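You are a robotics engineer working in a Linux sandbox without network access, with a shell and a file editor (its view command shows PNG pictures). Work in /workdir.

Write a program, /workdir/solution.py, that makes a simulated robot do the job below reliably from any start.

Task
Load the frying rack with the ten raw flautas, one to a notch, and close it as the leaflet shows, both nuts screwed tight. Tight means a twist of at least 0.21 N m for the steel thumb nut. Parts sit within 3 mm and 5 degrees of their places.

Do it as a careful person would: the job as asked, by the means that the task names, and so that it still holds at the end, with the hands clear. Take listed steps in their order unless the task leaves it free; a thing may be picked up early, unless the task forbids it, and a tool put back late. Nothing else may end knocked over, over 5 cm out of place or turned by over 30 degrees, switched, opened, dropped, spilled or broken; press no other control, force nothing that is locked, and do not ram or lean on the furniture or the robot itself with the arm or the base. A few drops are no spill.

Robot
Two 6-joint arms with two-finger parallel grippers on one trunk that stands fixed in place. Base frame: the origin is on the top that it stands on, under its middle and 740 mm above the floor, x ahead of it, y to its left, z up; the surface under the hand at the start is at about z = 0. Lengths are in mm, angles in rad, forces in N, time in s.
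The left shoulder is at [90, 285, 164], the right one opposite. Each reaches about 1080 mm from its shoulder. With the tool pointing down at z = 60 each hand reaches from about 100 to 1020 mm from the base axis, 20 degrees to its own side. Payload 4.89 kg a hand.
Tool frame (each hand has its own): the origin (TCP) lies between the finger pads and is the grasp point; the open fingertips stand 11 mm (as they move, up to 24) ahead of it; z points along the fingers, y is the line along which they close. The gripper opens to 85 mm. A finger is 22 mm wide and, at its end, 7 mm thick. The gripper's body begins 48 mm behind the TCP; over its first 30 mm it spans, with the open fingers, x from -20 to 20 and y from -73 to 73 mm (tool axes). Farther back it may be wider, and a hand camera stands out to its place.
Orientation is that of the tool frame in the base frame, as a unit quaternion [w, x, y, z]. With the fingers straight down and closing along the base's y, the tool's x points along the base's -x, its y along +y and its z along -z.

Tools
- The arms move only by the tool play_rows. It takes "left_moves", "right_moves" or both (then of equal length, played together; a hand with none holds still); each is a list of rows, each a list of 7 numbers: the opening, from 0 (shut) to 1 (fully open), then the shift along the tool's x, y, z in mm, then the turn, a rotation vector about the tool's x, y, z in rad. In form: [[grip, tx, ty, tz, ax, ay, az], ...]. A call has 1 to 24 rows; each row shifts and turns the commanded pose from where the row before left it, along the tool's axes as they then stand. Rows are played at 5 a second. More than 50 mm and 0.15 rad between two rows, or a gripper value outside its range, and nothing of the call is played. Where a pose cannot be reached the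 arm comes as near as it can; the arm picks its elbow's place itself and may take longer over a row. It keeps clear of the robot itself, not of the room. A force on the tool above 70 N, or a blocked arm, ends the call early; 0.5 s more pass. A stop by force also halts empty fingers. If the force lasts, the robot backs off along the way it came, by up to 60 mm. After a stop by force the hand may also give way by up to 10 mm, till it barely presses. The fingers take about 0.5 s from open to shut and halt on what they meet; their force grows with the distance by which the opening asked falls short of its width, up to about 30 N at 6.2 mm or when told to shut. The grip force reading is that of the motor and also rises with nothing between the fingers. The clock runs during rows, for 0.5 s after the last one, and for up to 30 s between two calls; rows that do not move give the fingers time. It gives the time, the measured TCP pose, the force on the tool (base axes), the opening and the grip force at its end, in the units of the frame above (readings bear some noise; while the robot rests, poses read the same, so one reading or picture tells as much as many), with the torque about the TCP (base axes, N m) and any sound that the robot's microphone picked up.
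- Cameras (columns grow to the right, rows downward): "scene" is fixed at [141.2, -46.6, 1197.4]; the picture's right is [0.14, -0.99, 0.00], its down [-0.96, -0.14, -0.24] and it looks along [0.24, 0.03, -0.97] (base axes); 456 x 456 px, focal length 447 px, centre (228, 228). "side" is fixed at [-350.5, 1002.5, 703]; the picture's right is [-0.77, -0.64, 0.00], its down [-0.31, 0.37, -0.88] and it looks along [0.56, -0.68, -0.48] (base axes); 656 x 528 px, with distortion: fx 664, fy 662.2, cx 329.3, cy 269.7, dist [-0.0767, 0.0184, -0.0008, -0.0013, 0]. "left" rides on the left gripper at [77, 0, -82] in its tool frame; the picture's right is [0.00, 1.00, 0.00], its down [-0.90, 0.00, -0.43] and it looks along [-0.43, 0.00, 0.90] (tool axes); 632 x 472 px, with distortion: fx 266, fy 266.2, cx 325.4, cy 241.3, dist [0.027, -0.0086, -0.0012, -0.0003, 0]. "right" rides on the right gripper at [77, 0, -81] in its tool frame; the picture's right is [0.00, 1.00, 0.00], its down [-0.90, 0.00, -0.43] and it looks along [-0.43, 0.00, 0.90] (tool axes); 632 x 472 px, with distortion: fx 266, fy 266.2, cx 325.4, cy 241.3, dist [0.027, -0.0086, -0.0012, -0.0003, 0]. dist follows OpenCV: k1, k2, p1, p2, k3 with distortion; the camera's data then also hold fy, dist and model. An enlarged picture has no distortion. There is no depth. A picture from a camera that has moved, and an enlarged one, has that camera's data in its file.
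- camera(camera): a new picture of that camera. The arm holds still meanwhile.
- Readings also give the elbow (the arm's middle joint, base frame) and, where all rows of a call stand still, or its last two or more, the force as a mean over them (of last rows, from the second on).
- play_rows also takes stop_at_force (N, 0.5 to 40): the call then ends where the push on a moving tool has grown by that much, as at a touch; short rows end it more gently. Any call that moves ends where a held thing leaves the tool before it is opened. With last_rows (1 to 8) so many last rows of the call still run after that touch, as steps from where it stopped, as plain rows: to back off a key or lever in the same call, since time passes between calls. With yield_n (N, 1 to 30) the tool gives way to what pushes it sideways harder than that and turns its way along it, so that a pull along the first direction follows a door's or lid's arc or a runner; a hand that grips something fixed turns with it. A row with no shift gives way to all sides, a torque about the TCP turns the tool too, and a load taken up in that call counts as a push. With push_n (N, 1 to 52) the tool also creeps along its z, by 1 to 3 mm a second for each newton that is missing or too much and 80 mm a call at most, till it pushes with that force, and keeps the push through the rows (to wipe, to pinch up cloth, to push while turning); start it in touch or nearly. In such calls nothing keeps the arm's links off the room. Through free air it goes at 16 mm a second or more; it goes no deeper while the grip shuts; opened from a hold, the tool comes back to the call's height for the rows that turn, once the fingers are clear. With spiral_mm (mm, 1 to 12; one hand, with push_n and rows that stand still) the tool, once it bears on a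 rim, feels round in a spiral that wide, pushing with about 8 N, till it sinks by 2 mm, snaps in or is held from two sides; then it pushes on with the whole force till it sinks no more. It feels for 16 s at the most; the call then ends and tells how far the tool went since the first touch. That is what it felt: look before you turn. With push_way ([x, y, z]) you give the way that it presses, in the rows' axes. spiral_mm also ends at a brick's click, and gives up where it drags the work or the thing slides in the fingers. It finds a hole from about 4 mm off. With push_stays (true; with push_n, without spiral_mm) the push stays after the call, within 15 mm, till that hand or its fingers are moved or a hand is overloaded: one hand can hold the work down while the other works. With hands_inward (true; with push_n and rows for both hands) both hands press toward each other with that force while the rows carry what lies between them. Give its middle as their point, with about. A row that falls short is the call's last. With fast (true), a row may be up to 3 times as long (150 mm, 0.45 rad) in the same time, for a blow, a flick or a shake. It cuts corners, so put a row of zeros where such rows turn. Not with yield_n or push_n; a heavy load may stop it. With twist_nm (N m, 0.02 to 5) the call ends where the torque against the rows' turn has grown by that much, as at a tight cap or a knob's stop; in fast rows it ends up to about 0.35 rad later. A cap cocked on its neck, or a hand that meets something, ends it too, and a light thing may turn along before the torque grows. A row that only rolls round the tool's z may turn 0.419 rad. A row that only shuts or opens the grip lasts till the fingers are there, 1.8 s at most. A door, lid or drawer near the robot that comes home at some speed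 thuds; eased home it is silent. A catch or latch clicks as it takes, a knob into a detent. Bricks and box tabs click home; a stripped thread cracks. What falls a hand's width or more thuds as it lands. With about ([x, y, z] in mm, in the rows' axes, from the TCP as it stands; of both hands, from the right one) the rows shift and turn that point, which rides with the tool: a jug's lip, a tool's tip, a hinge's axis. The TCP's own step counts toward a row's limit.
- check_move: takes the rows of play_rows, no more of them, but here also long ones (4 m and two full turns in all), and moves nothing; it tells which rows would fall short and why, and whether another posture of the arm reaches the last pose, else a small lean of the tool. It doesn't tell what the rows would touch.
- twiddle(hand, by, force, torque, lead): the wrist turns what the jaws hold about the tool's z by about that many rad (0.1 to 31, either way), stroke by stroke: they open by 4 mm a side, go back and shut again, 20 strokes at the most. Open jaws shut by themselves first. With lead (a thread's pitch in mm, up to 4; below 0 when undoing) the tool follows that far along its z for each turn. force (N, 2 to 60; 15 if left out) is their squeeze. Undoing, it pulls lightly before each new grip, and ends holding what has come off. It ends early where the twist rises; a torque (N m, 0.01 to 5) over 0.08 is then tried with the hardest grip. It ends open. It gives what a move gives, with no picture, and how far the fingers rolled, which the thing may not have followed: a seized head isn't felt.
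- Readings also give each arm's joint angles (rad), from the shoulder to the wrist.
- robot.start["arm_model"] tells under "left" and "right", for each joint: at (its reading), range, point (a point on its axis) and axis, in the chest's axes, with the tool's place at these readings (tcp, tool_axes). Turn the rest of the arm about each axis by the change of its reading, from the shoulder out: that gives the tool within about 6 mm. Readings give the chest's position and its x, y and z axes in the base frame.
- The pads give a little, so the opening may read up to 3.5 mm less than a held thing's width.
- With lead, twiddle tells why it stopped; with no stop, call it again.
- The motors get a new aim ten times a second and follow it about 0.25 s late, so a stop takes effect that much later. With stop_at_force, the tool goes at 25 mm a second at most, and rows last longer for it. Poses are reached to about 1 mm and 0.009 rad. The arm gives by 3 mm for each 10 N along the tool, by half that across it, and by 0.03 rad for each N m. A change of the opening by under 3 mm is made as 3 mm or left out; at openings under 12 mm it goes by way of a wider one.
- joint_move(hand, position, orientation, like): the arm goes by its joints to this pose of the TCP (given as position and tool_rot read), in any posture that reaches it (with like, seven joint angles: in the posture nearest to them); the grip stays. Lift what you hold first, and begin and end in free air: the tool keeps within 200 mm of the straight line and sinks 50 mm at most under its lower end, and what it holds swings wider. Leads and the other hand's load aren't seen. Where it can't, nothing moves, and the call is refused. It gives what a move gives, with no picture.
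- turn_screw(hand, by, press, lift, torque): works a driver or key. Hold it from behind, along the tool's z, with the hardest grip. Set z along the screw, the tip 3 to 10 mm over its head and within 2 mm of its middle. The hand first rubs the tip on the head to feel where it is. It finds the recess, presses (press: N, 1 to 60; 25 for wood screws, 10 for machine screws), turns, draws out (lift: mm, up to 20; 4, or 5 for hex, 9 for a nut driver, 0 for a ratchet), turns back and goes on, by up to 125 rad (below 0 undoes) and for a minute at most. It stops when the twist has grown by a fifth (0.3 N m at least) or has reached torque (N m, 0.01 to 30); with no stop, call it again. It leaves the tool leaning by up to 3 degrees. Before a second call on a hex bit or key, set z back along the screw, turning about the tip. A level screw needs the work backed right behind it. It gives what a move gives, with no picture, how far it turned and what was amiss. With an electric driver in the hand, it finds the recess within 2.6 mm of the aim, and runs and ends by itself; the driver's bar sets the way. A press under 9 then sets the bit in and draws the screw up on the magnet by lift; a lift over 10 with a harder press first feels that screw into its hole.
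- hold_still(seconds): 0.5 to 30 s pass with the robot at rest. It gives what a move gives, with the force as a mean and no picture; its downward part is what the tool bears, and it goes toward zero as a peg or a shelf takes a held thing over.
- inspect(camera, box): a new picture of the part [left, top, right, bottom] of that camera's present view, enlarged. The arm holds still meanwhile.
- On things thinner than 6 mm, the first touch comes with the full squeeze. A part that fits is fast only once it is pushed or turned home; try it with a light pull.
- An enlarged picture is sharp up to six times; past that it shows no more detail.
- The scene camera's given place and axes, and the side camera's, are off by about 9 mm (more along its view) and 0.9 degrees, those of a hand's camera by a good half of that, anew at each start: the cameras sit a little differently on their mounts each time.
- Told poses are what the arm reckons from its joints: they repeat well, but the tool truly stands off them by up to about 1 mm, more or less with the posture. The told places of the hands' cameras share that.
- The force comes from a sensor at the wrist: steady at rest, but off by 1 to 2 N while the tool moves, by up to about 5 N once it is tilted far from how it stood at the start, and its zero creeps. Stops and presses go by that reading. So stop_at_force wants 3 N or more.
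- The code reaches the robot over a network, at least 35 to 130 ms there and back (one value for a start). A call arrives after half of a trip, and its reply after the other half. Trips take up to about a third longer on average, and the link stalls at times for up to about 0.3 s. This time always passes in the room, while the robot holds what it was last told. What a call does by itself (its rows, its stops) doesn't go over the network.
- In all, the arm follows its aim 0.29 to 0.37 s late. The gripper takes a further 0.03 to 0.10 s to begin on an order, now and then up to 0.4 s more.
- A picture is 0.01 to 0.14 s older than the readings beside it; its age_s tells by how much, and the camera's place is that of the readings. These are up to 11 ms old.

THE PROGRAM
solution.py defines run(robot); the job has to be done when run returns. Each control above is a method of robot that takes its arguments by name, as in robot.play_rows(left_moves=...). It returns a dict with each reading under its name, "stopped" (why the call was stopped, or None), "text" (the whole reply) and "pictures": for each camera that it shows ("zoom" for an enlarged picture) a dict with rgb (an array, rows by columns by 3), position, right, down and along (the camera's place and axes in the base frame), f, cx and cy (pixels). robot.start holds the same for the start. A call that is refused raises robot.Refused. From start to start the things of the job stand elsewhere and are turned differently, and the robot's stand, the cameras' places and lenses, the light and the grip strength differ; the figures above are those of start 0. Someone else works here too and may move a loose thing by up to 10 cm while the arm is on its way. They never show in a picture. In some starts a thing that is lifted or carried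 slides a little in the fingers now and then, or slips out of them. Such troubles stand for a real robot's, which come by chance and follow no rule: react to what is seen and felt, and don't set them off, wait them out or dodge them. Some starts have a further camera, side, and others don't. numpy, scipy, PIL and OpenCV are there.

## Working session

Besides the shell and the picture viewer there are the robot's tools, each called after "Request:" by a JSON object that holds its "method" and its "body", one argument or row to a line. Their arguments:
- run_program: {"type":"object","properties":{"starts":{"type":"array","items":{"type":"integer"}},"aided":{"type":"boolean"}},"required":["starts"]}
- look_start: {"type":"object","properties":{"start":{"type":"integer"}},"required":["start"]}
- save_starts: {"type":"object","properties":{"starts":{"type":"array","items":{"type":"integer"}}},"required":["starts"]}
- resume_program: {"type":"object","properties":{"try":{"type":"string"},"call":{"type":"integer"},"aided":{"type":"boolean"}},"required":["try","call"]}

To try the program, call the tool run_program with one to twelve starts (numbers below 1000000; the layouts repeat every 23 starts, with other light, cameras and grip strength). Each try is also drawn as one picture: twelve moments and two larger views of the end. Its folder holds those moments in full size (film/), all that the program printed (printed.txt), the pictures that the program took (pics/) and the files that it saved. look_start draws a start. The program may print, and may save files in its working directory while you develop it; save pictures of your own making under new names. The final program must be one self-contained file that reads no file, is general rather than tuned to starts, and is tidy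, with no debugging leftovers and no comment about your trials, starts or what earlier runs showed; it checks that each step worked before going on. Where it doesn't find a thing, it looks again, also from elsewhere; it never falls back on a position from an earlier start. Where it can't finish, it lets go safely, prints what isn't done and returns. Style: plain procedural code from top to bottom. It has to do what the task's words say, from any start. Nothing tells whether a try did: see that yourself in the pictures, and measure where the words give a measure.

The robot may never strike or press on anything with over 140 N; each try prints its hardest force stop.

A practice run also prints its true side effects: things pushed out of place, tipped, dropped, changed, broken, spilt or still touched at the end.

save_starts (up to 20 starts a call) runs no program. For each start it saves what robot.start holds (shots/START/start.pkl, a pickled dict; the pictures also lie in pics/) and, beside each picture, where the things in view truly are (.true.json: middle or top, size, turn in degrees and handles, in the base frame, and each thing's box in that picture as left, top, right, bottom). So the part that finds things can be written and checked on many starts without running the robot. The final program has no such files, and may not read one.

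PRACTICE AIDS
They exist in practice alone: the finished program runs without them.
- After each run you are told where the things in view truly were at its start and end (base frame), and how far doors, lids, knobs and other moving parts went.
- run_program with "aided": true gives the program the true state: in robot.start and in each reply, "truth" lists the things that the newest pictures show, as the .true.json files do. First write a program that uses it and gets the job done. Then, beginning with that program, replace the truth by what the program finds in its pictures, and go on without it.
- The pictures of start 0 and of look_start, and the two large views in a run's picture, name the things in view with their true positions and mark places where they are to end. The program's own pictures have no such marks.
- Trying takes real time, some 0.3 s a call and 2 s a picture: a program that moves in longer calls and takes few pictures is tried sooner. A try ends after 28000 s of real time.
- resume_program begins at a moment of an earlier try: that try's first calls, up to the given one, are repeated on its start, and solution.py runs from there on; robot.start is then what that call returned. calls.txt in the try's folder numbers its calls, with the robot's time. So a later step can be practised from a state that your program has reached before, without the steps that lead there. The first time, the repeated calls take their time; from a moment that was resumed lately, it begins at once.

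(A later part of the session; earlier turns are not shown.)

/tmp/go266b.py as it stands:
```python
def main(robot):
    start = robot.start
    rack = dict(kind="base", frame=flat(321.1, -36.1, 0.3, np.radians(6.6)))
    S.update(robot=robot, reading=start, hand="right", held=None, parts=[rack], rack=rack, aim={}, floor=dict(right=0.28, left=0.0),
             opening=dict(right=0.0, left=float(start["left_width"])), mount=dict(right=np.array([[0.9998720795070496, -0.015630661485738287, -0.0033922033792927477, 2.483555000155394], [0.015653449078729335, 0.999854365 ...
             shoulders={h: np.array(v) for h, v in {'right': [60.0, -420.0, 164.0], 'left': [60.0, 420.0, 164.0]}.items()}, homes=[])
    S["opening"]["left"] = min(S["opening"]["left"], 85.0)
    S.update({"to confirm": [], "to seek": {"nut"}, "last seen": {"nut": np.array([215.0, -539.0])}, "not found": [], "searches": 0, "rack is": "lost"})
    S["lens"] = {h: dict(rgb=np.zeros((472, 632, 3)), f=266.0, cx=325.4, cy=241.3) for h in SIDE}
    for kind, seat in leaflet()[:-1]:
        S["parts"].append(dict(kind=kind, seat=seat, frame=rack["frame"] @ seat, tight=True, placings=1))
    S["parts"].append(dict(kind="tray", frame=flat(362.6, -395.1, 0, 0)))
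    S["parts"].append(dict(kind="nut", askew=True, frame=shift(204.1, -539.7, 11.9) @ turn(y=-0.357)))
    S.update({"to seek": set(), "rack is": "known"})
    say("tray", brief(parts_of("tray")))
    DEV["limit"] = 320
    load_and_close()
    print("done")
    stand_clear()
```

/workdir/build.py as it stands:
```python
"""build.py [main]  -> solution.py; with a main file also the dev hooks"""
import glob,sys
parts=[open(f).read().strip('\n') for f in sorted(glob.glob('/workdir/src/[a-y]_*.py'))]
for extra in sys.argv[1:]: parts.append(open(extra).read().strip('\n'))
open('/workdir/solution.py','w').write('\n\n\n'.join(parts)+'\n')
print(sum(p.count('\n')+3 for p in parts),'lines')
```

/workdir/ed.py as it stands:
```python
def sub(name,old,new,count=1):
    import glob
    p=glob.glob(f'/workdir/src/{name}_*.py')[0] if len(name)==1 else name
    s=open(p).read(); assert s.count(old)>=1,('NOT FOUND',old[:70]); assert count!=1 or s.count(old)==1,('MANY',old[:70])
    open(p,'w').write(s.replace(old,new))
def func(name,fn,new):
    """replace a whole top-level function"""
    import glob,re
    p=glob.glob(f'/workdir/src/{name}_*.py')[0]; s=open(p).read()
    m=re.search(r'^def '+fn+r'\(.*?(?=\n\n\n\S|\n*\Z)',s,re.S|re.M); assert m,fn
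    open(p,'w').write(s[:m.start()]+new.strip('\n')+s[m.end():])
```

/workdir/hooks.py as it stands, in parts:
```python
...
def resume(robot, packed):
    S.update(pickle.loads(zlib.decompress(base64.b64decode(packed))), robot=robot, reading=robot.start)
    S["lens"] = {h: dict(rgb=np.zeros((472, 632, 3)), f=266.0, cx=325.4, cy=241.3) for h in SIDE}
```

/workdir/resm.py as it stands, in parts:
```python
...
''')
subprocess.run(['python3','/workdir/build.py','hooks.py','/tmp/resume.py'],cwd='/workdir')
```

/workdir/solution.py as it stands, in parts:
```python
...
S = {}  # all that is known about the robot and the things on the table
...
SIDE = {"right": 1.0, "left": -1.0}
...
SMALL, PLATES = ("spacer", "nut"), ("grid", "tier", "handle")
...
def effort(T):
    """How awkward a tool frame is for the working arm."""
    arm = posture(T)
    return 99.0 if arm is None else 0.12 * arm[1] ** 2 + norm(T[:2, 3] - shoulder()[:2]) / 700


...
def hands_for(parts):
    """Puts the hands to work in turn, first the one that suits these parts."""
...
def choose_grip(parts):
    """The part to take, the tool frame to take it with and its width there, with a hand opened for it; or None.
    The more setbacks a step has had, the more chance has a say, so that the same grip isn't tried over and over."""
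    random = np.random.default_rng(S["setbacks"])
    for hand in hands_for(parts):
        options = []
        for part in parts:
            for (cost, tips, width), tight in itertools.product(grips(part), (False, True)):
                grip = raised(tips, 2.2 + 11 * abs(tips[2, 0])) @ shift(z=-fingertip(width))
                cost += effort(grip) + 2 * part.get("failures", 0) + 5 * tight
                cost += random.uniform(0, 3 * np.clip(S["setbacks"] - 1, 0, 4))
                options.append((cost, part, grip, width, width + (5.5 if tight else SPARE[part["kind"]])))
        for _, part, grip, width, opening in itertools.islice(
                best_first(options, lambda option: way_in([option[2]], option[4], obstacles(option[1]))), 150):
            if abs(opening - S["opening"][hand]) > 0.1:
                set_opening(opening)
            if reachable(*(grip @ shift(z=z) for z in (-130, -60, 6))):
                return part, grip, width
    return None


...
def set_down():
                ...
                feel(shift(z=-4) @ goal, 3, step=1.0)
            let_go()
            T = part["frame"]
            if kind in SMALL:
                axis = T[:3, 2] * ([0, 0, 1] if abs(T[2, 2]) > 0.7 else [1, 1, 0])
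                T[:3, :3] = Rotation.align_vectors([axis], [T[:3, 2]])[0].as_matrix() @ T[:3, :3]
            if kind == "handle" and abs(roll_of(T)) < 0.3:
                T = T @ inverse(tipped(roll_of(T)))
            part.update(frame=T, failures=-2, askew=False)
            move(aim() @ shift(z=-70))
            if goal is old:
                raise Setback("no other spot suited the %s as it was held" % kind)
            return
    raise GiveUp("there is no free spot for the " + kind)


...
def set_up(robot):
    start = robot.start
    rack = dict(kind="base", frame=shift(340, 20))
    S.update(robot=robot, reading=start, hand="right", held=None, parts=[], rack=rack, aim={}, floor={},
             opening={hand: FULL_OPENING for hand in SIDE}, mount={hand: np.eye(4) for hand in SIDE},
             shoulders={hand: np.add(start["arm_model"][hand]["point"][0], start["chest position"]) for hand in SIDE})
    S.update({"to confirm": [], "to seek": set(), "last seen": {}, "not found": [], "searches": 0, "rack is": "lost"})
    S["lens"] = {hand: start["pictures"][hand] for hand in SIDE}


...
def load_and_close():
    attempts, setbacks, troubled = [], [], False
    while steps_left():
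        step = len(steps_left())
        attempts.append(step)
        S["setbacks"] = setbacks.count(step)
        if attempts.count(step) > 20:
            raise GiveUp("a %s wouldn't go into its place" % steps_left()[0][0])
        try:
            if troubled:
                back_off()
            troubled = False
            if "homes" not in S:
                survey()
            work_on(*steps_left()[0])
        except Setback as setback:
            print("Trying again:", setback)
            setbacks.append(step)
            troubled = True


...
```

```bash
cd /workdir; python3 - <<'E'
from ed import *
sub('f','''so that the same grip isn't tried over and over."""
    random = np.random.default_rng(S["setbacks"])
    for hand in hands_for(parts):
        options = []
        for part in parts:
''','''so that the same grip isn't tried over and over;
    but a spacer or nut that was just set down lies ready for its best grip."""
    for hand in hands_for(parts):
        options = []
        for part in parts:
            ready = part["kind"] in SMALL and part.get("failures", 0) < 0
            chance = 0 if ready else 3 * np.clip(S["setbacks"] - 1, 0, 4)
''')
sub('f','''                cost += effort(grip) + 2 * part.get("failures", 0) + 5 * tight
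                cost += random.uniform(0, 3 * np.clip(S["setbacks"] - 1, 0, 4))
''','''                cost += effort(grip) + 2 * part.get("failures", 0) + 5 * tight + S["random"].uniform(0, chance)
''')
sub('f','part.update(frame=T, failures=-2, askew=False)','part.update(frame=T, failures=0 if goal is old else -2, askew=False)')
sub('f','''    S["lens"] = {hand: start["pictures"][hand] for hand in SIDE}
''','''    S.update(lens={hand: start["pictures"][hand] for hand in SIDE}, random=np.random.default_rng(0))
''')
sub('f','if attempts.count(step) > 20:','if attempts.count(step) > 30:')
sub('/tmp/go266b.py','homes=[])','homes=[], random=np.random.default_rng(0))')
sub('hooks.py','''robot=robot, reading=robot.start)
''','''robot=robot, reading=robot.start)
    S.setdefault("random", np.random.default_rng(0))
''')
E
python3 build.py; diff clean_v1.py solution.py; awk 'length>120' solution.py; python3 build.py hooks.py /tmp/go266b.py
```

```text
1866 lines
1331,1332c1331,1332
<     The more setbacks a step has had, the more chance has a say, so that the same grip isn't tried over and over."""
<     random = np.random.default_rng(S["setbacks"])
---
>     The more setbacks a step has had, the more chance has a say, so that the same grip isn't tried over and over;
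>     but a spacer or nut that was just set down lies ready for its best grip."""
1335a1336,1337
>             ready = part["kind"] in SMALL and part.get("failures", 0) < 0
>             chance = 0 if ready else 3 * np.clip(S["setbacks"] - 1, 0, 4)
1338,1339c1340
<                 cost += effort(grip) + 2 * part.get("failures", 0) + 5 * tight
<                 cost += random.uniform(0, 3 * np.clip(S["setbacks"] - 1, 0, 4))
---
>                 cost += effort(grip) + 2 * part.get("failures", 0) + 5 * tight + S["random"].uniform(0, chance)
1373a1375,1383
> def turned_over(nut, pictures, slack):
>     """Whether the pictures suit a nut better with its collar on the other side of its head; it is then noted so."""
>     other = fitted(dict(nut, frame=nut["frame"] @ turn(x=np.pi)), pictures, slack, solids_but(nut))
>     if other["likeness"] <= nut["likeness"]:
>         return False
>     nut.update(other)
>     return True
> 
> 
1390a1401,1402
>         if kind == "nut" and turned_over(part, pictures, slack):
>             raise Setback("the nut is the other way up")
1516c1528
<             part.update(frame=T, failures=-2, askew=False)
---
>             part.update(frame=T, failures=0 if goal is old else -2, askew=False)
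1517a1530,1531
>             if goal is old:
>                 raise Setback("no other spot suited the %s as it was held" % kind)
1788c1802
<     S["lens"] = {hand: start["pictures"][hand] for hand in SIDE}
---
>     S.update(lens={hand: start["pictures"][hand] for hand in SIDE}, random=np.random.default_rng(0))
1815c1829
<         if attempts.count(step) > 20:
---
>         if attempts.count(step) > 30:
1986 lines
```

Request:
{"method": "resume_program", "body": {
  "try": "058_start266",
  "call": 1111
}}

```text
start 266: the program ran to its end; ended at 2440 s after 148 calls; force stops 0; side effects: none; picture: runs/064_start266/film.png
truly, at the start (base frame, mm): rack base middle [322.0, -37.0, 59.0], turned -173.0 degrees; raw flauta middle [288.0, 325.0, 20.0], turned -92.0 degrees; raw flauta middle [286.0, 278.0, 20.0], turned -92.0 degrees; raw flauta middle [285.0, 231.0, 20.0], turned -92.0 degrees; raw flauta middle [283.0, 184.0, 20.0], turned -92.0 degrees; raw flauta middle [282.0, 137.0, 20.0], turned -92.0 degrees; dark spacer middle [195.0, -323.0, 15.0], turned -151.0 degrees; dark spacer middle [220.0, -175.0, 15.0], turned 152.0 degrees; raw flauta middle [438.0, 320.0, 20.0], turned -92.0 degrees; raw flauta middle [436.0, 273.0, 20.0], turned -92.0 degrees; raw flauta middle [435.0, 226.0, 20.0], turned -92.0 degrees; raw flauta middle [433.0, 179.0, 20.0], turned -92.0 degrees; raw flauta middle [432.0, 132.0, 20.0], turned -92.0 degrees; dark spacer middle [238.0, -361.0, 23.0], turned -90.0 degrees; dark spacer middle [184.0, -408.0, 15.0], turned -24.0 degrees; notched tier middle [315.0, -395.0, 31.0], turned -90.0 degrees
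truly, at the end (base frame, mm): rack base middle [321.0, -37.0, 59.0], turned -173.0 degrees; raw flauta middle [281.0, -43.0, 26.0], turned -173.0 degrees; raw flauta middle [363.0, -32.0, 26.0], turned -175.0 degrees; raw flauta middle [321.0, -38.0, 26.0], turned -173.0 degrees; raw flauta middle [401.0, -27.0, 64.0], turned -173.0 degrees; raw flauta middle [361.0, -32.0, 64.0], turned -174.0 degrees; raw flauta middle [402.0, -28.0, 26.0], turned -173.0 degrees; raw flauta middle [241.0, -46.0, 64.0], turned -173.0 degrees; raw flauta middle [282.0, -42.0, 64.0], turned -173.0 degrees; raw flauta middle [322.0, -36.0, 64.0], turned -173.0 degrees; raw flauta middle [241.0, -48.0, 26.0], turned -173.0 degrees; dark spacer middle [442.0, -24.0, 67.0], turned 13.0 degrees; notched tier middle [321.0, -38.0, 55.0], turned 7.0 degrees; cover grid middle [321.0, -38.0, 86.0], turned 7.0 degrees; rack handle middle [322.0, -37.0, 132.0], turned 7.0 degrees; steel thumb nut middle [200.0, -52.0, 105.0], turned 90.0 degrees
Trying again: the nut is the other way up
Trying again: no other spot suited the nut as it was held
Trying again: the nut isn't where it was
done
```

```bash
cd /workdir; d=$(ls -d runs/06*_start266 | tail -1); echo $d; grep "choose_grip\|raised\|screw_on\|Traceback\|Error" $d/log.txt | cut -c1-170 | head -50; python3 build.py
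```

```text
runs/064_start266
[2 t=2046 w=3]  choose_grip -> right [nut[ 204.1 -539.7   11.9] yaw0.0 z[-0.35  0.    0.94] L0.00, T[ 209.5 -539.7   29.4] yaw-0.00 lean[0.  0.3], 27]
[8 t=2050 w=8]  choose_grip -> right [nut[ 203.7 -540.2    8.4] yaw0.8 z[ 0.33  0.01 -0.94] L0.84, T[ 209.1 -540.    27.7] yaw-3.10 lean[-0.01  0.3 ], 27]
[25 t=2083 w=49]  set_down raised Setback no other spot suited the nut as it was held
[29 t=2086 w=52]  choose_grip -> right [nut[ 202.9 -540.9    8. ] yaw2.1 z[-0.  0. -1.] L0.88, T[ 216.4 -537.3   26.4] yaw0.26 lean[-0.26  0.97], 27]
[46 t=2108 w=83]  choose_grip -> right [nut[ 204.1 -541.1   12.6] yaw0.4 z[ 0.34  0.   -0.94] L0.73, T[ 218.4 -541.    27.8] yaw0.00 lean[-0.   0.9], 27]
[67 t=2154 w=135]  choose_grip -> right [nut[ 375.7 -185.6   10.4] yaw90.1 z[-1. -0.  0.] L0.89, T[ 375.7 -185.6   28.7] yaw0.00 lean[ 0. -0.], 27]
[88 t=2190 w=179]  choose_grip -> right [nut[ 325.3 -184.8   10.7] yaw179.8 z[-0. -1. -0.] L0.69, T[ 325.3 -200.2   24. ] yaw-1.57 lean[ 1. -0.], 27]
[110 t=2231 w=226]  choose_grip -> right [nut[ 426.  -160.7   12.4] yaw44.7 z[-0. -0.  1.] L0.80, T[ 426.  -160.7   32.7] yaw1.05 lean[ 0. -0.], 27]
[132 t=2333 w=419]  screw_on -> rise 4.1 stopped False tight None L0.75
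[138 t=2408 w=589]  screw_on -> rise 0.7 stopped False tight None L0.85
[144 t=2433 w=645]  screw_on -> rise 0.6 stopped True tight None L0.86
[146 t=2434 w=649]  screw_on -> rise 0.3 stopped True tight True L0.87
1866 lines
```

```bash
cd /workdir; python3 build.py; cp solution.py clean_v2.py; python3 -m pyflakes solution.py 2>&1 | head; python3 -c "import ast;ast.parse(open('solution.py').read());print('parses')"; grep -c "DEV\|pickle\|open(" solution.py; grep -n "open(" solution.py
```

```text
1866 lines
python3.13: No module named pyflakes
parses
0
```

Request:
{"method": "run_program", "body": {
  "starts": [267,268,269,270,271,272,273,274,275,276,277,278]
}}

```text
start 267: the program ran to its end; ended at 1598 s after 797 calls; force stops 0; side effects: none; picture: runs/065_start267/film.png
truly, at the start (base frame, mm): rack base middle [372.0, 153.0, 59.0], turned 4.0 degrees; raw flauta middle [272.0, 468.0, 20.0], turned -88.0 degrees; raw flauta middle [273.0, 421.0, 20.0], turned -88.0 degrees; raw flauta middle [275.0, 374.0, 20.0], turned -88.0 degrees; raw flauta middle [277.0, 327.0, 20.0], turned -88.0 degrees; raw flauta middle [278.0, 280.0, 20.0], turned -88.0 degrees; dark spacer middle [225.0, -62.0, 10.0], turned 5.0 degrees; dark spacer middle [280.0, 20.0, 15.0], turned 106.0 degrees; raw flauta middle [422.0, 473.0, 20.0], turned -88.0 degrees; raw flauta middle [423.0, 426.0, 20.0], turned -88.0 degrees; raw flauta middle [425.0, 379.0, 20.0], turned -88.0 degrees; raw flauta middle [427.0, 332.0, 20.0], turned -88.0 degrees; raw flauta middle [428.0, 285.0, 20.0], turned -88.0 degrees; dark spacer middle [143.0, -231.0, 15.0], turned -164.0 degrees; dark spacer middle [167.0, -310.0, 15.0], turned 39.0 degrees; notched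 tier middle [315.0, -245.0, 31.0], turned -90.0 degrees
truly, at the end (base frame, mm): rack base middle [372.0, 152.0, 59.0], turned 5.0 degrees; raw flauta middle [291.0, 145.0, 26.0], turned -175.0 degrees; raw flauta middle [452.0, 159.0, 26.0], turned -175.0 degrees; raw flauta middle [412.0, 155.0, 26.0], turned -175.0 degrees; raw flauta middle [372.0, 153.0, 26.0], turned -176.0 degrees; raw flauta middle [331.0, 151.0, 26.0], turned -175.0 degrees; dark spacer middle [493.0, 163.0, 67.0], turned -77.0 degrees; dark spacer middle [250.0, 142.0, 29.0], turned 137.0 degrees; raw flauta middle [412.0, 156.0, 64.0], turned -175.0 degrees; raw flauta middle [453.0, 159.0, 64.0], turned -175.0 degrees; raw flauta middle [292.0, 147.0, 64.0], turned -175.0 degrees; raw flauta middle [331.0, 150.0, 64.0], turned -175.0 degrees; raw flauta middle [373.0, 153.0, 64.0], turned -175.0 degrees; dark spacer middle [250.0, 142.0, 67.0], turned -129.0 degrees; dark spacer middle [493.0, 162.0, 29.0], turned 24.0 degrees; notched tier middle [372.0, 152.0, 55.0], turned -175.0 degrees
Trying again: the flauta left the fingers
Trying again: the spacer isn't where it was
The rack is loaded and closed, and both nuts are tight.

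start 268: the program ran to its end; ended at 1520 s after 733 calls; force stops 0; side effects: none; picture: runs/065_start268/film.png
truly, at the start (base frame, mm): rack base middle [348.0, 20.0, 59.0], turned 15.0 degrees; raw flauta middle [278.0, 492.0, 20.0], turned -90.0 degrees; raw flauta middle [279.0, 445.0, 20.0], turned -90.0 degrees; raw flauta middle [279.0, 398.0, 20.0], turned -90.0 degrees; raw flauta middle [279.0, 351.0, 20.0], turned -90.0 degrees; raw flauta middle [279.0, 304.0, 20.0], turned -90.0 degrees; dark spacer middle [238.0, -113.0, 23.0], turned -90.0 degrees; dark spacer middle [184.0, -169.0, 10.0], turned 84.0 degrees; raw flauta middle [428.0, 493.0, 20.0], turned -90.0 degrees; raw flauta middle [429.0, 446.0, 20.0], turned -90.0 degrees; raw flauta middle [429.0, 399.0, 20.0], turned -90.0 degrees; raw flauta middle [429.0, 352.0, 20.0], turned -90.0 degrees; raw flauta middle [429.0, 305.0, 20.0], turned -90.0 degrees; dark spacer middle [52.0, -179.0, 15.0], turned -167.0 degrees; dark spacer middle [205.0, -221.0, 15.0], turned -121.0 degrees; notched tier middle [315.0, -245.0, 31.0], turned -90.0 degrees
truly, at the end (base frame, mm): rack base middle [348.0, 20.0, 59.0], turned 15.0 degrees; raw flauta middle [427.0, 41.0, 64.0], turned -165.0 degrees; raw flauta middle [271.0, -1.0, 26.0], turned -165.0 degrees; raw flauta middle [348.0, 20.0, 26.0], turned -165.0 degrees; raw flauta middle [387.0, 30.0, 26.0], turned -165.0 degrees; raw flauta middle [308.0, 9.0, 26.0], turned -165.0 degrees; raw flauta middle [348.0, 20.0, 64.0], turned -164.0 degrees; raw flauta middle [388.0, 30.0, 64.0], turned -165.0 degrees; raw flauta middle [310.0, 9.0, 64.0], turned -165.0 degrees; raw flauta middle [269.0, -1.0,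 64.0], turned -165.0 degrees; raw flauta middle [426.0, 41.0, 26.0], turned -165.0 degrees; notched tier middle [349.0, 20.0, 55.0], turned -165.0 degrees; cover grid middle [349.0, 19.0, 86.0], turned 15.0 degrees; rack handle middle [349.0, 19.0, 132.0], turned -165.0 degrees; steel thumb nut middle [466.0, 52.0, 105.0], turned -139.0 degrees; steel thumb nut middle [230.0, -12.0, 105.0], turned -51.0 degrees
The rack is loaded and closed, and both nuts are tight.

start 269: the program ran to its end; ended at 1597 s after 801 calls; force stops 0; side effects: none; picture: runs/065_start269/film.png
truly, at the start (base frame, mm): rack base middle [383.0, -25.0, 59.0], turned -95.0 degrees; raw flauta middle [284.0, 373.0, 20.0], turned -88.0 degrees; raw flauta middle [285.0, 326.0, 20.0], turned -88.0 degrees; raw flauta middle [286.0, 279.0, 20.0], turned -88.0 degrees; raw flauta middle [287.0, 232.0, 20.0], turned -88.0 degrees; raw flauta middle [289.0, 185.0, 20.0], turned -88.0 degrees; dark spacer middle [252.0, -82.0, 15.0], turned -58.0 degrees; dark spacer middle [216.0, -154.0, 15.0], turned -50.0 degrees; raw flauta middle [434.0, 377.0, 20.0], turned -88.0 degrees; raw flauta middle [435.0, 330.0, 20.0], turned -88.0 degrees; raw flauta middle [436.0, 283.0, 20.0], turned -88.0 degrees; raw flauta middle [437.0, 236.0, 20.0], turned -88.0 degrees; raw flauta middle [439.0, 189.0, 20.0], turned -88.0 degrees; dark spacer middle [148.0, -375.0, 15.0], turned -13.0 degrees; dark spacer middle [220.0, -359.0, 23.0], turned -150.0 degrees; notched tier middle [315.0, -345.0, 31.0], turned -90.0 degrees
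truly, at the end (base frame, mm): rack base middle [382.0, -25.0, 59.0], turned -95.0 degrees; raw flauta middle [376.0, -108.0, 26.0], turned -95.0 degrees; raw flauta middle [385.0, 16.0, 26.0], turned -95.0 degrees; raw flauta middle [383.0, -24.0, 26.0], turned -95.0 degrees; raw flauta middle [376.0, -106.0, 64.0], turned -95.0 degrees; raw flauta middle [379.0, -65.0, 64.0], turned -95.0 degrees; dark spacer middle [393.0, 97.0, 29.0], turned -73.0 degrees; dark spacer middle [371.0, -146.0, 29.0], turned -44.0 degrees; raw flauta middle [380.0, -65.0, 26.0], turned -95.0 degrees; raw flauta middle [382.0, -24.0, 64.0], turned -95.0 degrees; raw flauta middle [389.0, 57.0, 64.0], turned -95.0 degrees; raw flauta middle [385.0, 17.0, 64.0], turned -95.0 degrees; raw flauta middle [391.0, 55.0, 26.0], turned -95.0 degrees; dark spacer middle [392.0, 97.0, 67.0], turned 19.0 degrees; dark spacer middle [372.0, -147.0, 67.0], turned -116.0 degrees; notched tier middle [382.0, -25.0, 54.0], turned 85.0 degrees
Trying again: the flauta left the fingers
Trying again: a flauta isn't on its seat
Trying again: the flauta left the fingers
Trying again: a flauta isn't on its seat
Trying again: the flauta left the fingers
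The rack is loaded and closed, and both nuts are tight.

start 270: the program ran to its end; ended at 1416 s after 684 calls; force stops 0; side effects: none; picture: runs/065_start270/film.png
truly, at the start (base frame, mm): rack base middle [314.0, 28.0, 59.0], turned 165.0 degrees; raw flauta middle [291.0, 477.0, 20.0], turned -92.0 degrees; raw flauta middle [289.0, 430.0, 20.0], turned -92.0 degrees; raw flauta middle [287.0, 383.0, 20.0], turned -92.0 degrees; raw flauta middle [286.0, 336.0, 20.0], turned -92.0 degrees; raw flauta middle [284.0, 289.0, 20.0], turned -92.0 degrees; dark spacer middle [238.0, -113.0, 23.0], turned -90.0 degrees; dark spacer middle [173.0, -148.0, 15.0], turned 9.0 degrees; raw flauta middle [441.0, 472.0, 20.0], turned -92.0 degrees; raw flauta middle [439.0, 425.0, 20.0], turned -92.0 degrees; raw flauta middle [437.0, 378.0, 20.0], turned -92.0 degrees; raw flauta middle [436.0, 331.0, 20.0], turned -92.0 degrees; raw flauta middle [434.0, 284.0, 20.0], turned -92.0 degrees; dark spacer middle [178.0, -294.0, 15.0], turned -110.0 degrees; dark spacer middle [194.0, -210.0, 15.0], turned -32.0 degrees; notched tier middle [315.0, -245.0, 31.0], turned -90.0 degrees
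truly, at the end (base frame, mm): rack base middle [314.0, 28.0, 59.0], turned 165.0 degrees; raw flauta middle [392.0, 7.0, 26.0], turned 166.0 degrees; raw flauta middle [392.0, 7.0, 64.0], turned 165.0 degrees; raw flauta middle [354.0, 18.0, 64.0], turned 165.0 degrees; raw flauta middle [314.0, 28.0, 26.0], turned 165.0 degrees; raw flauta middle [353.0, 18.0, 26.0], turned 165.0 degrees; dark spacer middle [195.0, 58.0, 67.0], turned -75.0 degrees; dark spacer middle [431.0, -3.0, 29.0], turned 6.0 degrees; raw flauta middle [275.0, 39.0, 64.0], turned 165.0 degrees; raw flauta middle [236.0, 48.0, 64.0], turned 165.0 degrees; raw flauta middle [315.0, 29.0, 64.0], turned 165.0 degrees; raw flauta middle [236.0, 48.0, 26.0], turned 165.0 degrees; raw flauta middle [274.0, 38.0, 26.0], turned 165.0 degrees; dark spacer middle [432.0, -4.0, 67.0], turned -113.0 degrees; dark spacer middle [195.0, 59.0, 29.0], turned -11.0 degrees; notched tier middle [314.0, 28.0, 55.0], turned 165.0 degrees
The rack is loaded and closed, and both nuts are tight.

start 271: the program ran to its end; ended at 1575 s after 831 calls; force stops 0; side effects: none; picture: runs/065_start271/film.png
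truly, at the start (base frame, mm): rack base middle [392.0, 67.0, 59.0], turned -94.0 degrees; raw flauta middle [294.0, 472.0, 20.0], turned -92.0 degrees; raw flauta middle [292.0, 425.0, 20.0], turned -92.0 degrees; raw flauta middle [291.0, 378.0, 20.0], turned -92.0 degrees; raw flauta middle [289.0, 331.0, 20.0], turned -92.0 degrees; raw flauta middle [288.0, 284.0, 20.0], turned -92.0 degrees; dark spacer middle [207.0, -31.0, 15.0], turned -15.0 degrees; dark spacer middle [204.0, 22.0, 15.0], turned 154.0 degrees; raw flauta middle [444.0, 467.0, 20.0], turned -92.0 degrees; raw flauta middle [442.0, 420.0, 20.0], turned -92.0 degrees; raw flauta middle [441.0, 373.0, 20.0], turned -92.0 degrees; raw flauta middle [439.0, 326.0, 20.0], turned -92.0 degrees; raw flauta middle [438.0, 279.0, 20.0], turned -92.0 degrees; dark spacer middle [140.0, -317.0, 15.0], turned -164.0 degrees; dark spacer middle [157.0, -214.0, 15.0], turned -75.0 degrees; notched tier middle [320.0, -257.0, 31.0], turned -91.0 degrees
truly, at the end (base frame, mm): rack base middle [392.0, 67.0, 59.0], turned -94.0 degrees; raw flauta middle [388.0, 27.0, 64.0], turned -94.0 degrees; raw flauta middle [398.0, 148.0, 64.0], turned -94.0 degrees; raw flauta middle [392.0, 67.0, 26.0], turned -94.0 degrees; raw flauta middle [395.0, 107.0, 26.0], turned -94.0 degrees; raw flauta middle [383.0, -13.0, 26.0], turned -94.0 degrees; dark spacer middle [382.0, -54.0, 29.0], turned -41.0 degrees; dark spacer middle [401.0, 189.0, 29.0], turned 152.0 degrees; raw flauta middle [389.0, 27.0, 26.0], turned -94.0 degrees; raw flauta middle [394.0, 108.0, 64.0], turned -94.0 degrees; raw flauta middle [391.0, 68.0, 64.0], turned -94.0 degrees; raw flauta middle [385.0, -13.0, 64.0], turned -94.0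 degrees; raw flauta middle [398.0, 148.0, 26.0], turned -94.0 degrees; dark spacer middle [401.0, 189.0, 67.0], turned -161.0 degrees; dark spacer middle [383.0, -55.0, 67.0], turned -72.0 degrees; notched tier middle [392.0, 67.0, 54.0], turned -94.0 degrees
Trying again: the flauta left the fingers
Trying again: the fingers met something beside the flauta
Trying again: the fingers met something beside the flauta
Trying again: the flauta left the fingers
Trying again: the rack isn't where it was
Trying again: the nut left the fingers
The rack is loaded and closed, and both nuts are tight.

start 272: the program ran to its end; ended at 1373 s after 703 calls; force stops 0; side effects: none; picture: runs/065_start272/film.png
truly, at the start (base frame, mm): rack base middle [331.0, 81.0, 59.0], turned -121.0 degrees; raw flauta middle [287.0, 474.0, 20.0], turned -90.0 degrees; raw flauta middle [287.0, 427.0, 20.0], turned -90.0 degrees; raw flauta middle [287.0, 380.0, 20.0], turned -90.0 degrees; raw flauta middle [287.0, 333.0, 20.0], turned -90.0 degrees; raw flauta middle [287.0, 286.0, 20.0], turned -90.0 degrees; dark spacer middle [185.0, -109.0, 10.0], turned -90.0 degrees; dark spacer middle [238.0, -162.0, 23.0], turned -90.0 degrees; raw flauta middle [437.0, 474.0, 20.0], turned -90.0 degrees; raw flauta middle [437.0, 427.0, 20.0], turned -90.0 degrees; raw flauta middle [437.0, 380.0, 20.0], turned -90.0 degrees; raw flauta middle [437.0, 333.0, 20.0], turned -90.0 degrees; raw flauta middle [437.0, 286.0, 20.0], turned -90.0 degrees; dark spacer middle [111.0, -208.0, 15.0], turned 61.0 degrees; dark spacer middle [141.0, -300.0, 15.0], turned 26.0 degrees; notched tier middle [315.0, -245.0, 31.0], turned -90.0 degrees
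truly, at the end (base frame, mm): rack base middle [331.0, 81.0, 59.0], turned -121.0 degrees; raw flauta middle [310.0, 46.0, 26.0], turned -121.0 degrees; raw flauta middle [289.0, 12.0, 26.0], turned -121.0 degrees; raw flauta middle [331.0, 82.0, 26.0], turned -121.0 degrees; raw flauta middle [352.0, 116.0, 26.0], turned -121.0 degrees; raw flauta middle [373.0, 150.0, 26.0], turned -121.0 degrees; dark spacer middle [394.0, 186.0, 67.0], turned 142.0 degrees; dark spacer middle [268.0, -23.0, 29.0], turned -67.0 degrees; raw flauta middle [352.0, 116.0, 64.0], turned -121.0 degrees; raw flauta middle [371.0, 151.0, 64.0], turned -121.0 degrees; raw flauta middle [331.0, 81.0, 64.0], turned -121.0 degrees; raw flauta middle [310.0, 46.0, 64.0], turned -121.0 degrees; raw flauta middle [289.0, 11.0, 64.0], turned -121.0 degrees; dark spacer middle [394.0, 186.0, 29.0], turned 68.0 degrees; dark spacer middle [268.0, -24.0, 67.0], turned 22.0 degrees; notched tier middle [331.0, 81.0, 54.0], turned -121.0 degrees
Trying again: the flauta isn't where it was
The rack is loaded and closed, and both nuts are tight.

start 273: the program ran to its end; ended at 1672 s after 818 calls; force stops 0; side effects: none; picture: runs/065_start273/film.png
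truly, at the start (base frame, mm): rack base middle [304.0, 137.0, 59.0], turned 4.0 degrees; raw flauta middle [278.0, 480.0, 20.0], turned -91.0 degrees; raw flauta middle [277.0, 433.0, 20.0], turned -91.0 degrees; raw flauta middle [276.0, 386.0, 20.0], turned -91.0 degrees; raw flauta middle [275.0, 339.0, 20.0], turned -91.0 degrees; raw flauta middle [274.0, 292.0, 20.0], turned -91.0 degrees; dark spacer middle [257.0, 27.0, 15.0], turned -4.0 degrees; dark spacer middle [298.0, -30.0, 15.0], turned -17.0 degrees; raw flauta middle [428.0, 477.0, 20.0], turned -91.0 degrees; raw flauta middle [427.0, 430.0, 20.0], turned -91.0 degrees; raw flauta middle [426.0, 383.0, 20.0], turned -91.0 degrees; raw flauta middle [425.0, 336.0, 20.0], turned -91.0 degrees; raw flauta middle [424.0, 289.0, 20.0], turned -91.0 degrees; dark spacer middle [139.0, -259.0, 15.0], turned -156.0 degrees; dark spacer middle [238.0, -203.0, 23.0], turned 117.0 degrees; notched tier middle [315.0, -245.0, 31.0], turned -90.0 degrees
truly, at the end (base frame, mm): rack base middle [304.0, 137.0, 59.0], turned 4.0 degrees; raw flauta middle [223.0, 132.0, 26.0], turned -176.0 degrees; raw flauta middle [345.0, 139.0, 26.0], turned -176.0 degrees; raw flauta middle [387.0, 141.0, 26.0], turned -176.0 degrees; raw flauta middle [263.0, 134.0, 26.0], turned -176.0 degrees; raw flauta middle [304.0, 137.0, 26.0], turned -176.0 degrees; dark spacer middle [182.0, 129.0, 67.0], turned -30.0 degrees; dark spacer middle [426.0, 144.0, 29.0], turned -19.0 degrees; raw flauta middle [344.0, 139.0, 64.0], turned -177.0 degrees; raw flauta middle [386.0, 142.0, 64.0], turned -176.0 degrees; raw flauta middle [264.0, 134.0, 64.0], turned -176.0 degrees; raw flauta middle [304.0, 138.0, 64.0], turned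 -176.0 degrees; raw flauta middle [223.0, 131.0, 64.0], turned -176.0 degrees; dark spacer middle [182.0, 129.0, 29.0], turned 175.0 degrees; notched tier middle [305.0, 137.0, 54.0], turned -176.0 degrees; cover grid middle [304.0, 136.0, 86.0], turned 4.0 degrees
Trying again: the flauta isn't where it was
Trying again: the nut left the fingers
Trying again: the nut left the fingers
The rack is loaded and closed, and both nuts are tight.

start 274: the program ran to its end; ended at 1382 s after 723 calls; force stops 0; side effects: none; picture: runs/065_start274/film.png
truly, at the start (base frame, mm): rack base middle [347.0, 23.0, 59.0], turned -163.0 degrees; raw flauta middle [281.0, 389.0, 20.0], turned -90.0 degrees; raw flauta middle [281.0, 342.0, 20.0], turned -90.0 degrees; raw flauta middle [281.0, 295.0, 20.0], turned -90.0 degrees; raw flauta middle [281.0, 248.0, 20.0], turned -90.0 degrees; raw flauta middle [281.0, 201.0, 20.0], turned -90.0 degrees; dark spacer middle [343.0, -154.0, 15.0], turned -2.0 degrees; dark spacer middle [204.0, -242.0, 15.0], turned 20.0 degrees; raw flauta middle [431.0, 389.0, 20.0], turned -90.0 degrees; raw flauta middle [431.0, 342.0, 20.0], turned -90.0 degrees; raw flauta middle [431.0, 295.0, 20.0], turned -90.0 degrees; raw flauta middle [431.0, 248.0, 20.0], turned -90.0 degrees; raw flauta middle [431.0, 201.0, 20.0], turned -90.0 degrees; dark spacer middle [238.0, -311.0, 23.0], turned -90.0 degrees; dark spacer middle [197.0, -437.0, 15.0], turned -89.0 degrees; notched tier middle [315.0, -345.0, 31.0], turned -90.0 degrees
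truly, at the end (base frame, mm): rack base middle [347.0, 22.0, 59.0], turned -162.0 degrees; raw flauta middle [271.0, -2.0, 26.0], turned -162.0 degrees; raw flauta middle [310.0, 11.0, 26.0], turned -162.0 degrees; raw flauta middle [348.0, 23.0, 26.0], turned -163.0 degrees; raw flauta middle [386.0, 34.0, 26.0], turned -162.0 degrees; raw flauta middle [425.0, 47.0, 26.0], turned -162.0 degrees; dark spacer middle [231.0, -14.0, 29.0], turned 31.0 degrees; dark spacer middle [230.0, -14.0, 67.0], turned 68.0 degrees; raw flauta middle [269.0, 0.0, 64.0], turned -162.0 degrees; raw flauta middle [387.0, 36.0, 64.0], turned -163.0 degrees; raw flauta middle [426.0, 48.0, 64.0], turned -162.0 degrees; raw flauta middle [307.0, 10.0, 64.0], turned -162.0 degrees; raw flauta middle [349.0, 23.0, 64.0], turned -162.0 degrees; dark spacer middle [464.0, 59.0, 29.0], turned -51.0 degrees; dark spacer middle [463.0, 59.0, 67.0], turned -73.0 degrees; notched tier middle [348.0, 23.0, 54.0], turned 18.0 degrees
The rack is loaded and closed, and both nuts are tight.

start 275: the program ran to its end; ended at 1558 s after 799 calls; force stops 0; side effects: none; picture: runs/065_start275/film.png
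truly, at the start (base frame, mm): rack base middle [338.0, 85.0, 59.0], turned 116.0 degrees; raw flauta middle [287.0, 474.0, 20.0], turned -90.0 degrees; raw flauta middle [287.0, 427.0, 20.0], turned -90.0 degrees; raw flauta middle [287.0, 380.0, 20.0], turned -90.0 degrees; raw flauta middle [287.0, 333.0, 20.0], turned -90.0 degrees; raw flauta middle [287.0, 286.0, 20.0], turned -90.0 degrees; dark spacer middle [191.0, 28.0, 15.0], turned 98.0 degrees; dark spacer middle [180.0, -112.0, 15.0], turned -7.0 degrees; raw flauta middle [437.0, 474.0, 20.0], turned -90.0 degrees; raw flauta middle [437.0, 427.0, 20.0], turned -90.0 degrees; raw flauta middle [437.0, 380.0, 20.0], turned -90.0 degrees; raw flauta middle [437.0, 333.0, 20.0], turned -90.0 degrees; raw flauta middle [437.0, 286.0, 20.0], turned -90.0 degrees; dark spacer middle [180.0, -220.0, 15.0], turned -33.0 degrees; dark spacer middle [225.0, -219.0, 23.0], turned -10.0 degrees; notched tier middle [315.0, -245.0, 31.0], turned -90.0 degrees
truly, at the end (base frame, mm): rack base middle [337.0, 85.0, 59.0], turned 116.0 degrees; raw flauta middle [372.0, 12.0, 26.0], turned -64.0 degrees; raw flauta middle [354.0, 48.0, 26.0], turned -64.0 degrees; raw flauta middle [320.0, 121.0, 26.0], turned -64.0 degrees; raw flauta middle [302.0, 157.0, 26.0], turned -64.0 degrees; raw flauta middle [337.0, 83.0, 26.0], turned -64.0 degrees; dark spacer middle [391.0, -25.0, 29.0], turned -27.0 degrees; raw flauta middle [320.0, 120.0, 64.0], turned -64.0 degrees; raw flauta middle [301.0, 156.0, 64.0], turned -64.0 degrees; raw flauta middle [372.0, 11.0, 64.0], turned -64.0 degrees; raw flauta middle [354.0, 48.0, 64.0], turned -64.0 degrees; raw flauta middle [338.0, 85.0, 64.0], turned -64.0 degrees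; dark spacer middle [390.0, -25.0, 67.0], turned -22.0 degrees; notched tier middle [338.0, 85.0, 54.0], turned -64.0 degrees; cover grid middle [338.0, 85.0, 86.0], turned -64.0 degrees; rack handle middle [337.0, 84.0, 132.0], turned -64.0 degrees
Trying again: the spacer isn't where it was
Trying again: the flauta left the fingers
The rack is loaded and closed, and both nuts are tight.

start 276: the program ran to its end; ended at 1489 s after 755 calls; force stops 0; side effects: none; picture: runs/065_start276/film.png
truly, at the start (base frame, mm): rack base middle [321.0, -19.0, 59.0], turned 122.0 degrees; raw flauta middle [276.0, 389.0, 20.0], turned -89.0 degrees; raw flauta middle [277.0, 342.0, 20.0], turned -89.0 degrees; raw flauta middle [278.0, 295.0, 20.0], turned -89.0 degrees; raw flauta middle [279.0, 248.0, 20.0], turned -89.0 degrees; raw flauta middle [280.0, 201.0, 20.0], turned -89.0 degrees; dark spacer middle [184.0, -269.0, 15.0], turned -94.0 degrees; dark spacer middle [190.0, -226.0, 15.0], turned -153.0 degrees; raw flauta middle [426.0, 392.0, 20.0], turned -89.0 degrees; raw flauta middle [427.0, 345.0, 20.0], turned -89.0 degrees; raw flauta middle [428.0, 298.0, 20.0], turned -89.0 degrees; raw flauta middle [429.0, 251.0, 20.0], turned -89.0 degrees; raw flauta middle [430.0, 204.0, 20.0], turned -89.0 degrees; dark spacer middle [238.0, -311.0, 23.0], turned -90.0 degrees; dark spacer middle [186.0, -356.0, 10.0], turned -92.0 degrees; notched tier middle [315.0, -345.0, 31.0], turned -90.0 degrees
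truly, at the end (base frame, mm): rack base middle [320.0, -20.0, 59.0], turned 121.0 degrees; raw flauta middle [361.0, -90.0, 26.0], turned -58.0 degrees; raw flauta middle [341.0, -54.0, 26.0], turned -58.0 degrees; raw flauta middle [299.0, 15.0, 26.0], turned -58.0 degrees; raw flauta middle [278.0, 50.0, 26.0], turned 121.0 degrees; raw flauta middle [320.0, -20.0, 26.0], turned -58.0 degrees; dark spacer middle [257.0, 85.0, 67.0], turned -66.0 degrees; dark spacer middle [384.0, -125.0, 29.0], turned -173.0 degrees; raw flauta middle [363.0, -89.0, 64.0], turned -59.0 degrees; raw flauta middle [341.0, -55.0, 64.0], turned -59.0 degrees; raw flauta middle [321.0, -20.0, 64.0], turned -58.0 degrees; raw flauta middle [278.0, 49.0, 64.0], turned -59.0 degrees; raw flauta middle [299.0, 16.0, 64.0], turned -59.0 degrees; dark spacer middle [256.0, 84.0, 29.0], turned -52.0 degrees; dark spacer middle [384.0, -125.0, 67.0], turned -81.0 degrees; notched tier middle [320.0, -20.0, 54.0], turned 121.0 degrees
Trying again: the flauta left the fingers
Trying again: the spacer left the fingers
Trying again: the nut left the fingers
The rack is loaded and closed, and both nuts are tight.

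start 277: the program ran to its end; ended at 1796 s after 995 calls; force stops 0; side effects: none; picture: runs/065_start277/film.png
truly, at the start (base frame, mm): rack base middle [327.0, -8.0, 59.0], turned -174.0 degrees; raw flauta middle [295.0, 391.0, 20.0], turned -91.0 degrees; raw flauta middle [294.0, 344.0, 20.0], turned -91.0 degrees; raw flauta middle [293.0, 297.0, 20.0], turned -91.0 degrees; raw flauta middle [292.0, 251.0, 20.0], turned -91.0 degrees; raw flauta middle [292.0, 204.0, 20.0], turned -91.0 degrees; dark spacer middle [223.0, -166.0, 10.0], turned -174.0 degrees; dark spacer middle [350.0, -132.0, 15.0], turned -37.0 degrees; raw flauta middle [445.0, 389.0, 20.0], turned -91.0 degrees; raw flauta middle [444.0, 342.0, 20.0], turned -91.0 degrees; raw flauta middle [443.0, 295.0, 20.0], turned -91.0 degrees; raw flauta middle [442.0, 248.0, 20.0], turned -91.0 degrees; raw flauta middle [442.0, 201.0, 20.0], turned -91.0 degrees; dark spacer middle [176.0, -302.0, 15.0], turned 50.0 degrees; dark spacer middle [195.0, -345.0, 10.0], turned 88.0 degrees; notched tier middle [315.0, -345.0, 31.0], turned -90.0 degrees
truly, at the end (base frame, mm): rack base middle [327.0, -8.0, 59.0], turned -174.0 degrees; raw flauta middle [246.0, -16.0, 26.0], turned -174.0 degrees; raw flauta middle [286.0, -12.0, 26.0], turned -173.0 degrees; raw flauta middle [408.0, 0.0, 26.0], turned -174.0 degrees; raw flauta middle [247.0, -17.0, 64.0], turned -174.0 degrees; raw flauta middle [287.0, -11.0, 64.0], turned -174.0 degrees; dark spacer middle [205.0, -20.0, 67.0], turned 148.0 degrees; dark spacer middle [205.0, -21.0, 29.0], turned -18.0 degrees; raw flauta middle [327.0, -8.0, 26.0], turned -174.0 degrees; raw flauta middle [369.0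, -4.0, 26.0], turned -174.0 degrees; raw flauta middle [328.0, -7.0, 64.0], turned -174.0 degrees; raw flauta middle [409.0, 1.0, 64.0], turned -174.0 degrees; raw flauta middle [369.0, -2.0, 64.0], turned -174.0 degrees; dark spacer middle [447.0, 4.0, 29.0], turned 44.0 degrees; dark spacer middle [448.0, 4.0, 67.0], turned 13.0 degrees; notched tier middle [327.0, -8.0, 55.0], turned 6.0 degrees
Trying again: the flauta isn't where it was
The rack is loaded and closed, and both nuts are tight.

start 278: the program ran to its end; ended at 1509 s after 795 calls; force stops 0; side effects: none; picture: runs/065_start278/film.png
truly, at the start (base frame, mm): rack base middle [383.0, 93.0, 59.0], turned -85.0 degrees; raw flauta middle [284.0, 482.0, 20.0], turned -91.0 degrees; raw flauta middle [283.0, 435.0, 20.0], turned -91.0 degrees; raw flauta middle [282.0, 388.0, 20.0], turned -91.0 degrees; raw flauta middle [281.0, 341.0, 20.0], turned -91.0 degrees; raw flauta middle [281.0, 294.0, 20.0], turned -91.0 degrees; dark spacer middle [275.0, -16.0, 15.0], turned 134.0 degrees; dark spacer middle [252.0, 32.0, 15.0], turned -171.0 degrees; raw flauta middle [434.0, 480.0, 20.0], turned -91.0 degrees; raw flauta middle [433.0, 433.0, 20.0], turned -91.0 degrees; raw flauta middle [432.0, 386.0, 20.0], turned -91.0 degrees; raw flauta middle [431.0, 339.0, 20.0], turned -91.0 degrees; raw flauta middle [431.0, 292.0, 20.0], turned -91.0 degrees; dark spacer middle [155.0, -278.0, 15.0], turned -51.0 degrees; dark spacer middle [124.0, -222.0, 15.0], turned -160.0 degrees; notched tier middle [308.0, -235.0, 31.0], turned -90.0 degrees
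truly, at the end (base frame, mm): rack base middle [383.0, 93.0, 59.0], turned -86.0 degrees; raw flauta middle [386.0, 53.0, 26.0], turned -86.0 degrees; raw flauta middle [390.0, 13.0, 26.0], turned -86.0 degrees; raw flauta middle [379.0, 133.0, 26.0], turned -85.0 degrees; raw flauta middle [376.0, 174.0, 26.0], turned -85.0 degrees; raw flauta middle [382.0, 94.0, 26.0], turned -85.0 degrees; dark spacer middle [373.0, 215.0, 29.0], turned 120.0 degrees; dark spacer middle [392.0, -28.0, 29.0], turned -177.0 degrees; raw flauta middle [383.0, 94.0, 64.0], turned -85.0 degrees; raw flauta middle [376.0, 175.0, 64.0], turned -85.0 degrees; raw flauta middle [379.0, 134.0, 64.0], turned -86.0 degrees; raw flauta middle [386.0, 53.0, 64.0], turned -85.0 degrees; raw flauta middle [389.0, 12.0, 64.0], turned -86.0 degrees; dark spacer middle [392.0, -29.0, 67.0], turned -143.0 degrees; notched tier middle [383.0, 93.0, 54.0], turned -86.0 degrees; cover grid middle [383.0, 94.0, 86.0], turned -86.0 degrees
Trying again: the spacer isn't where it was
The rack is loaded and closed, and both nuts are tight.
```

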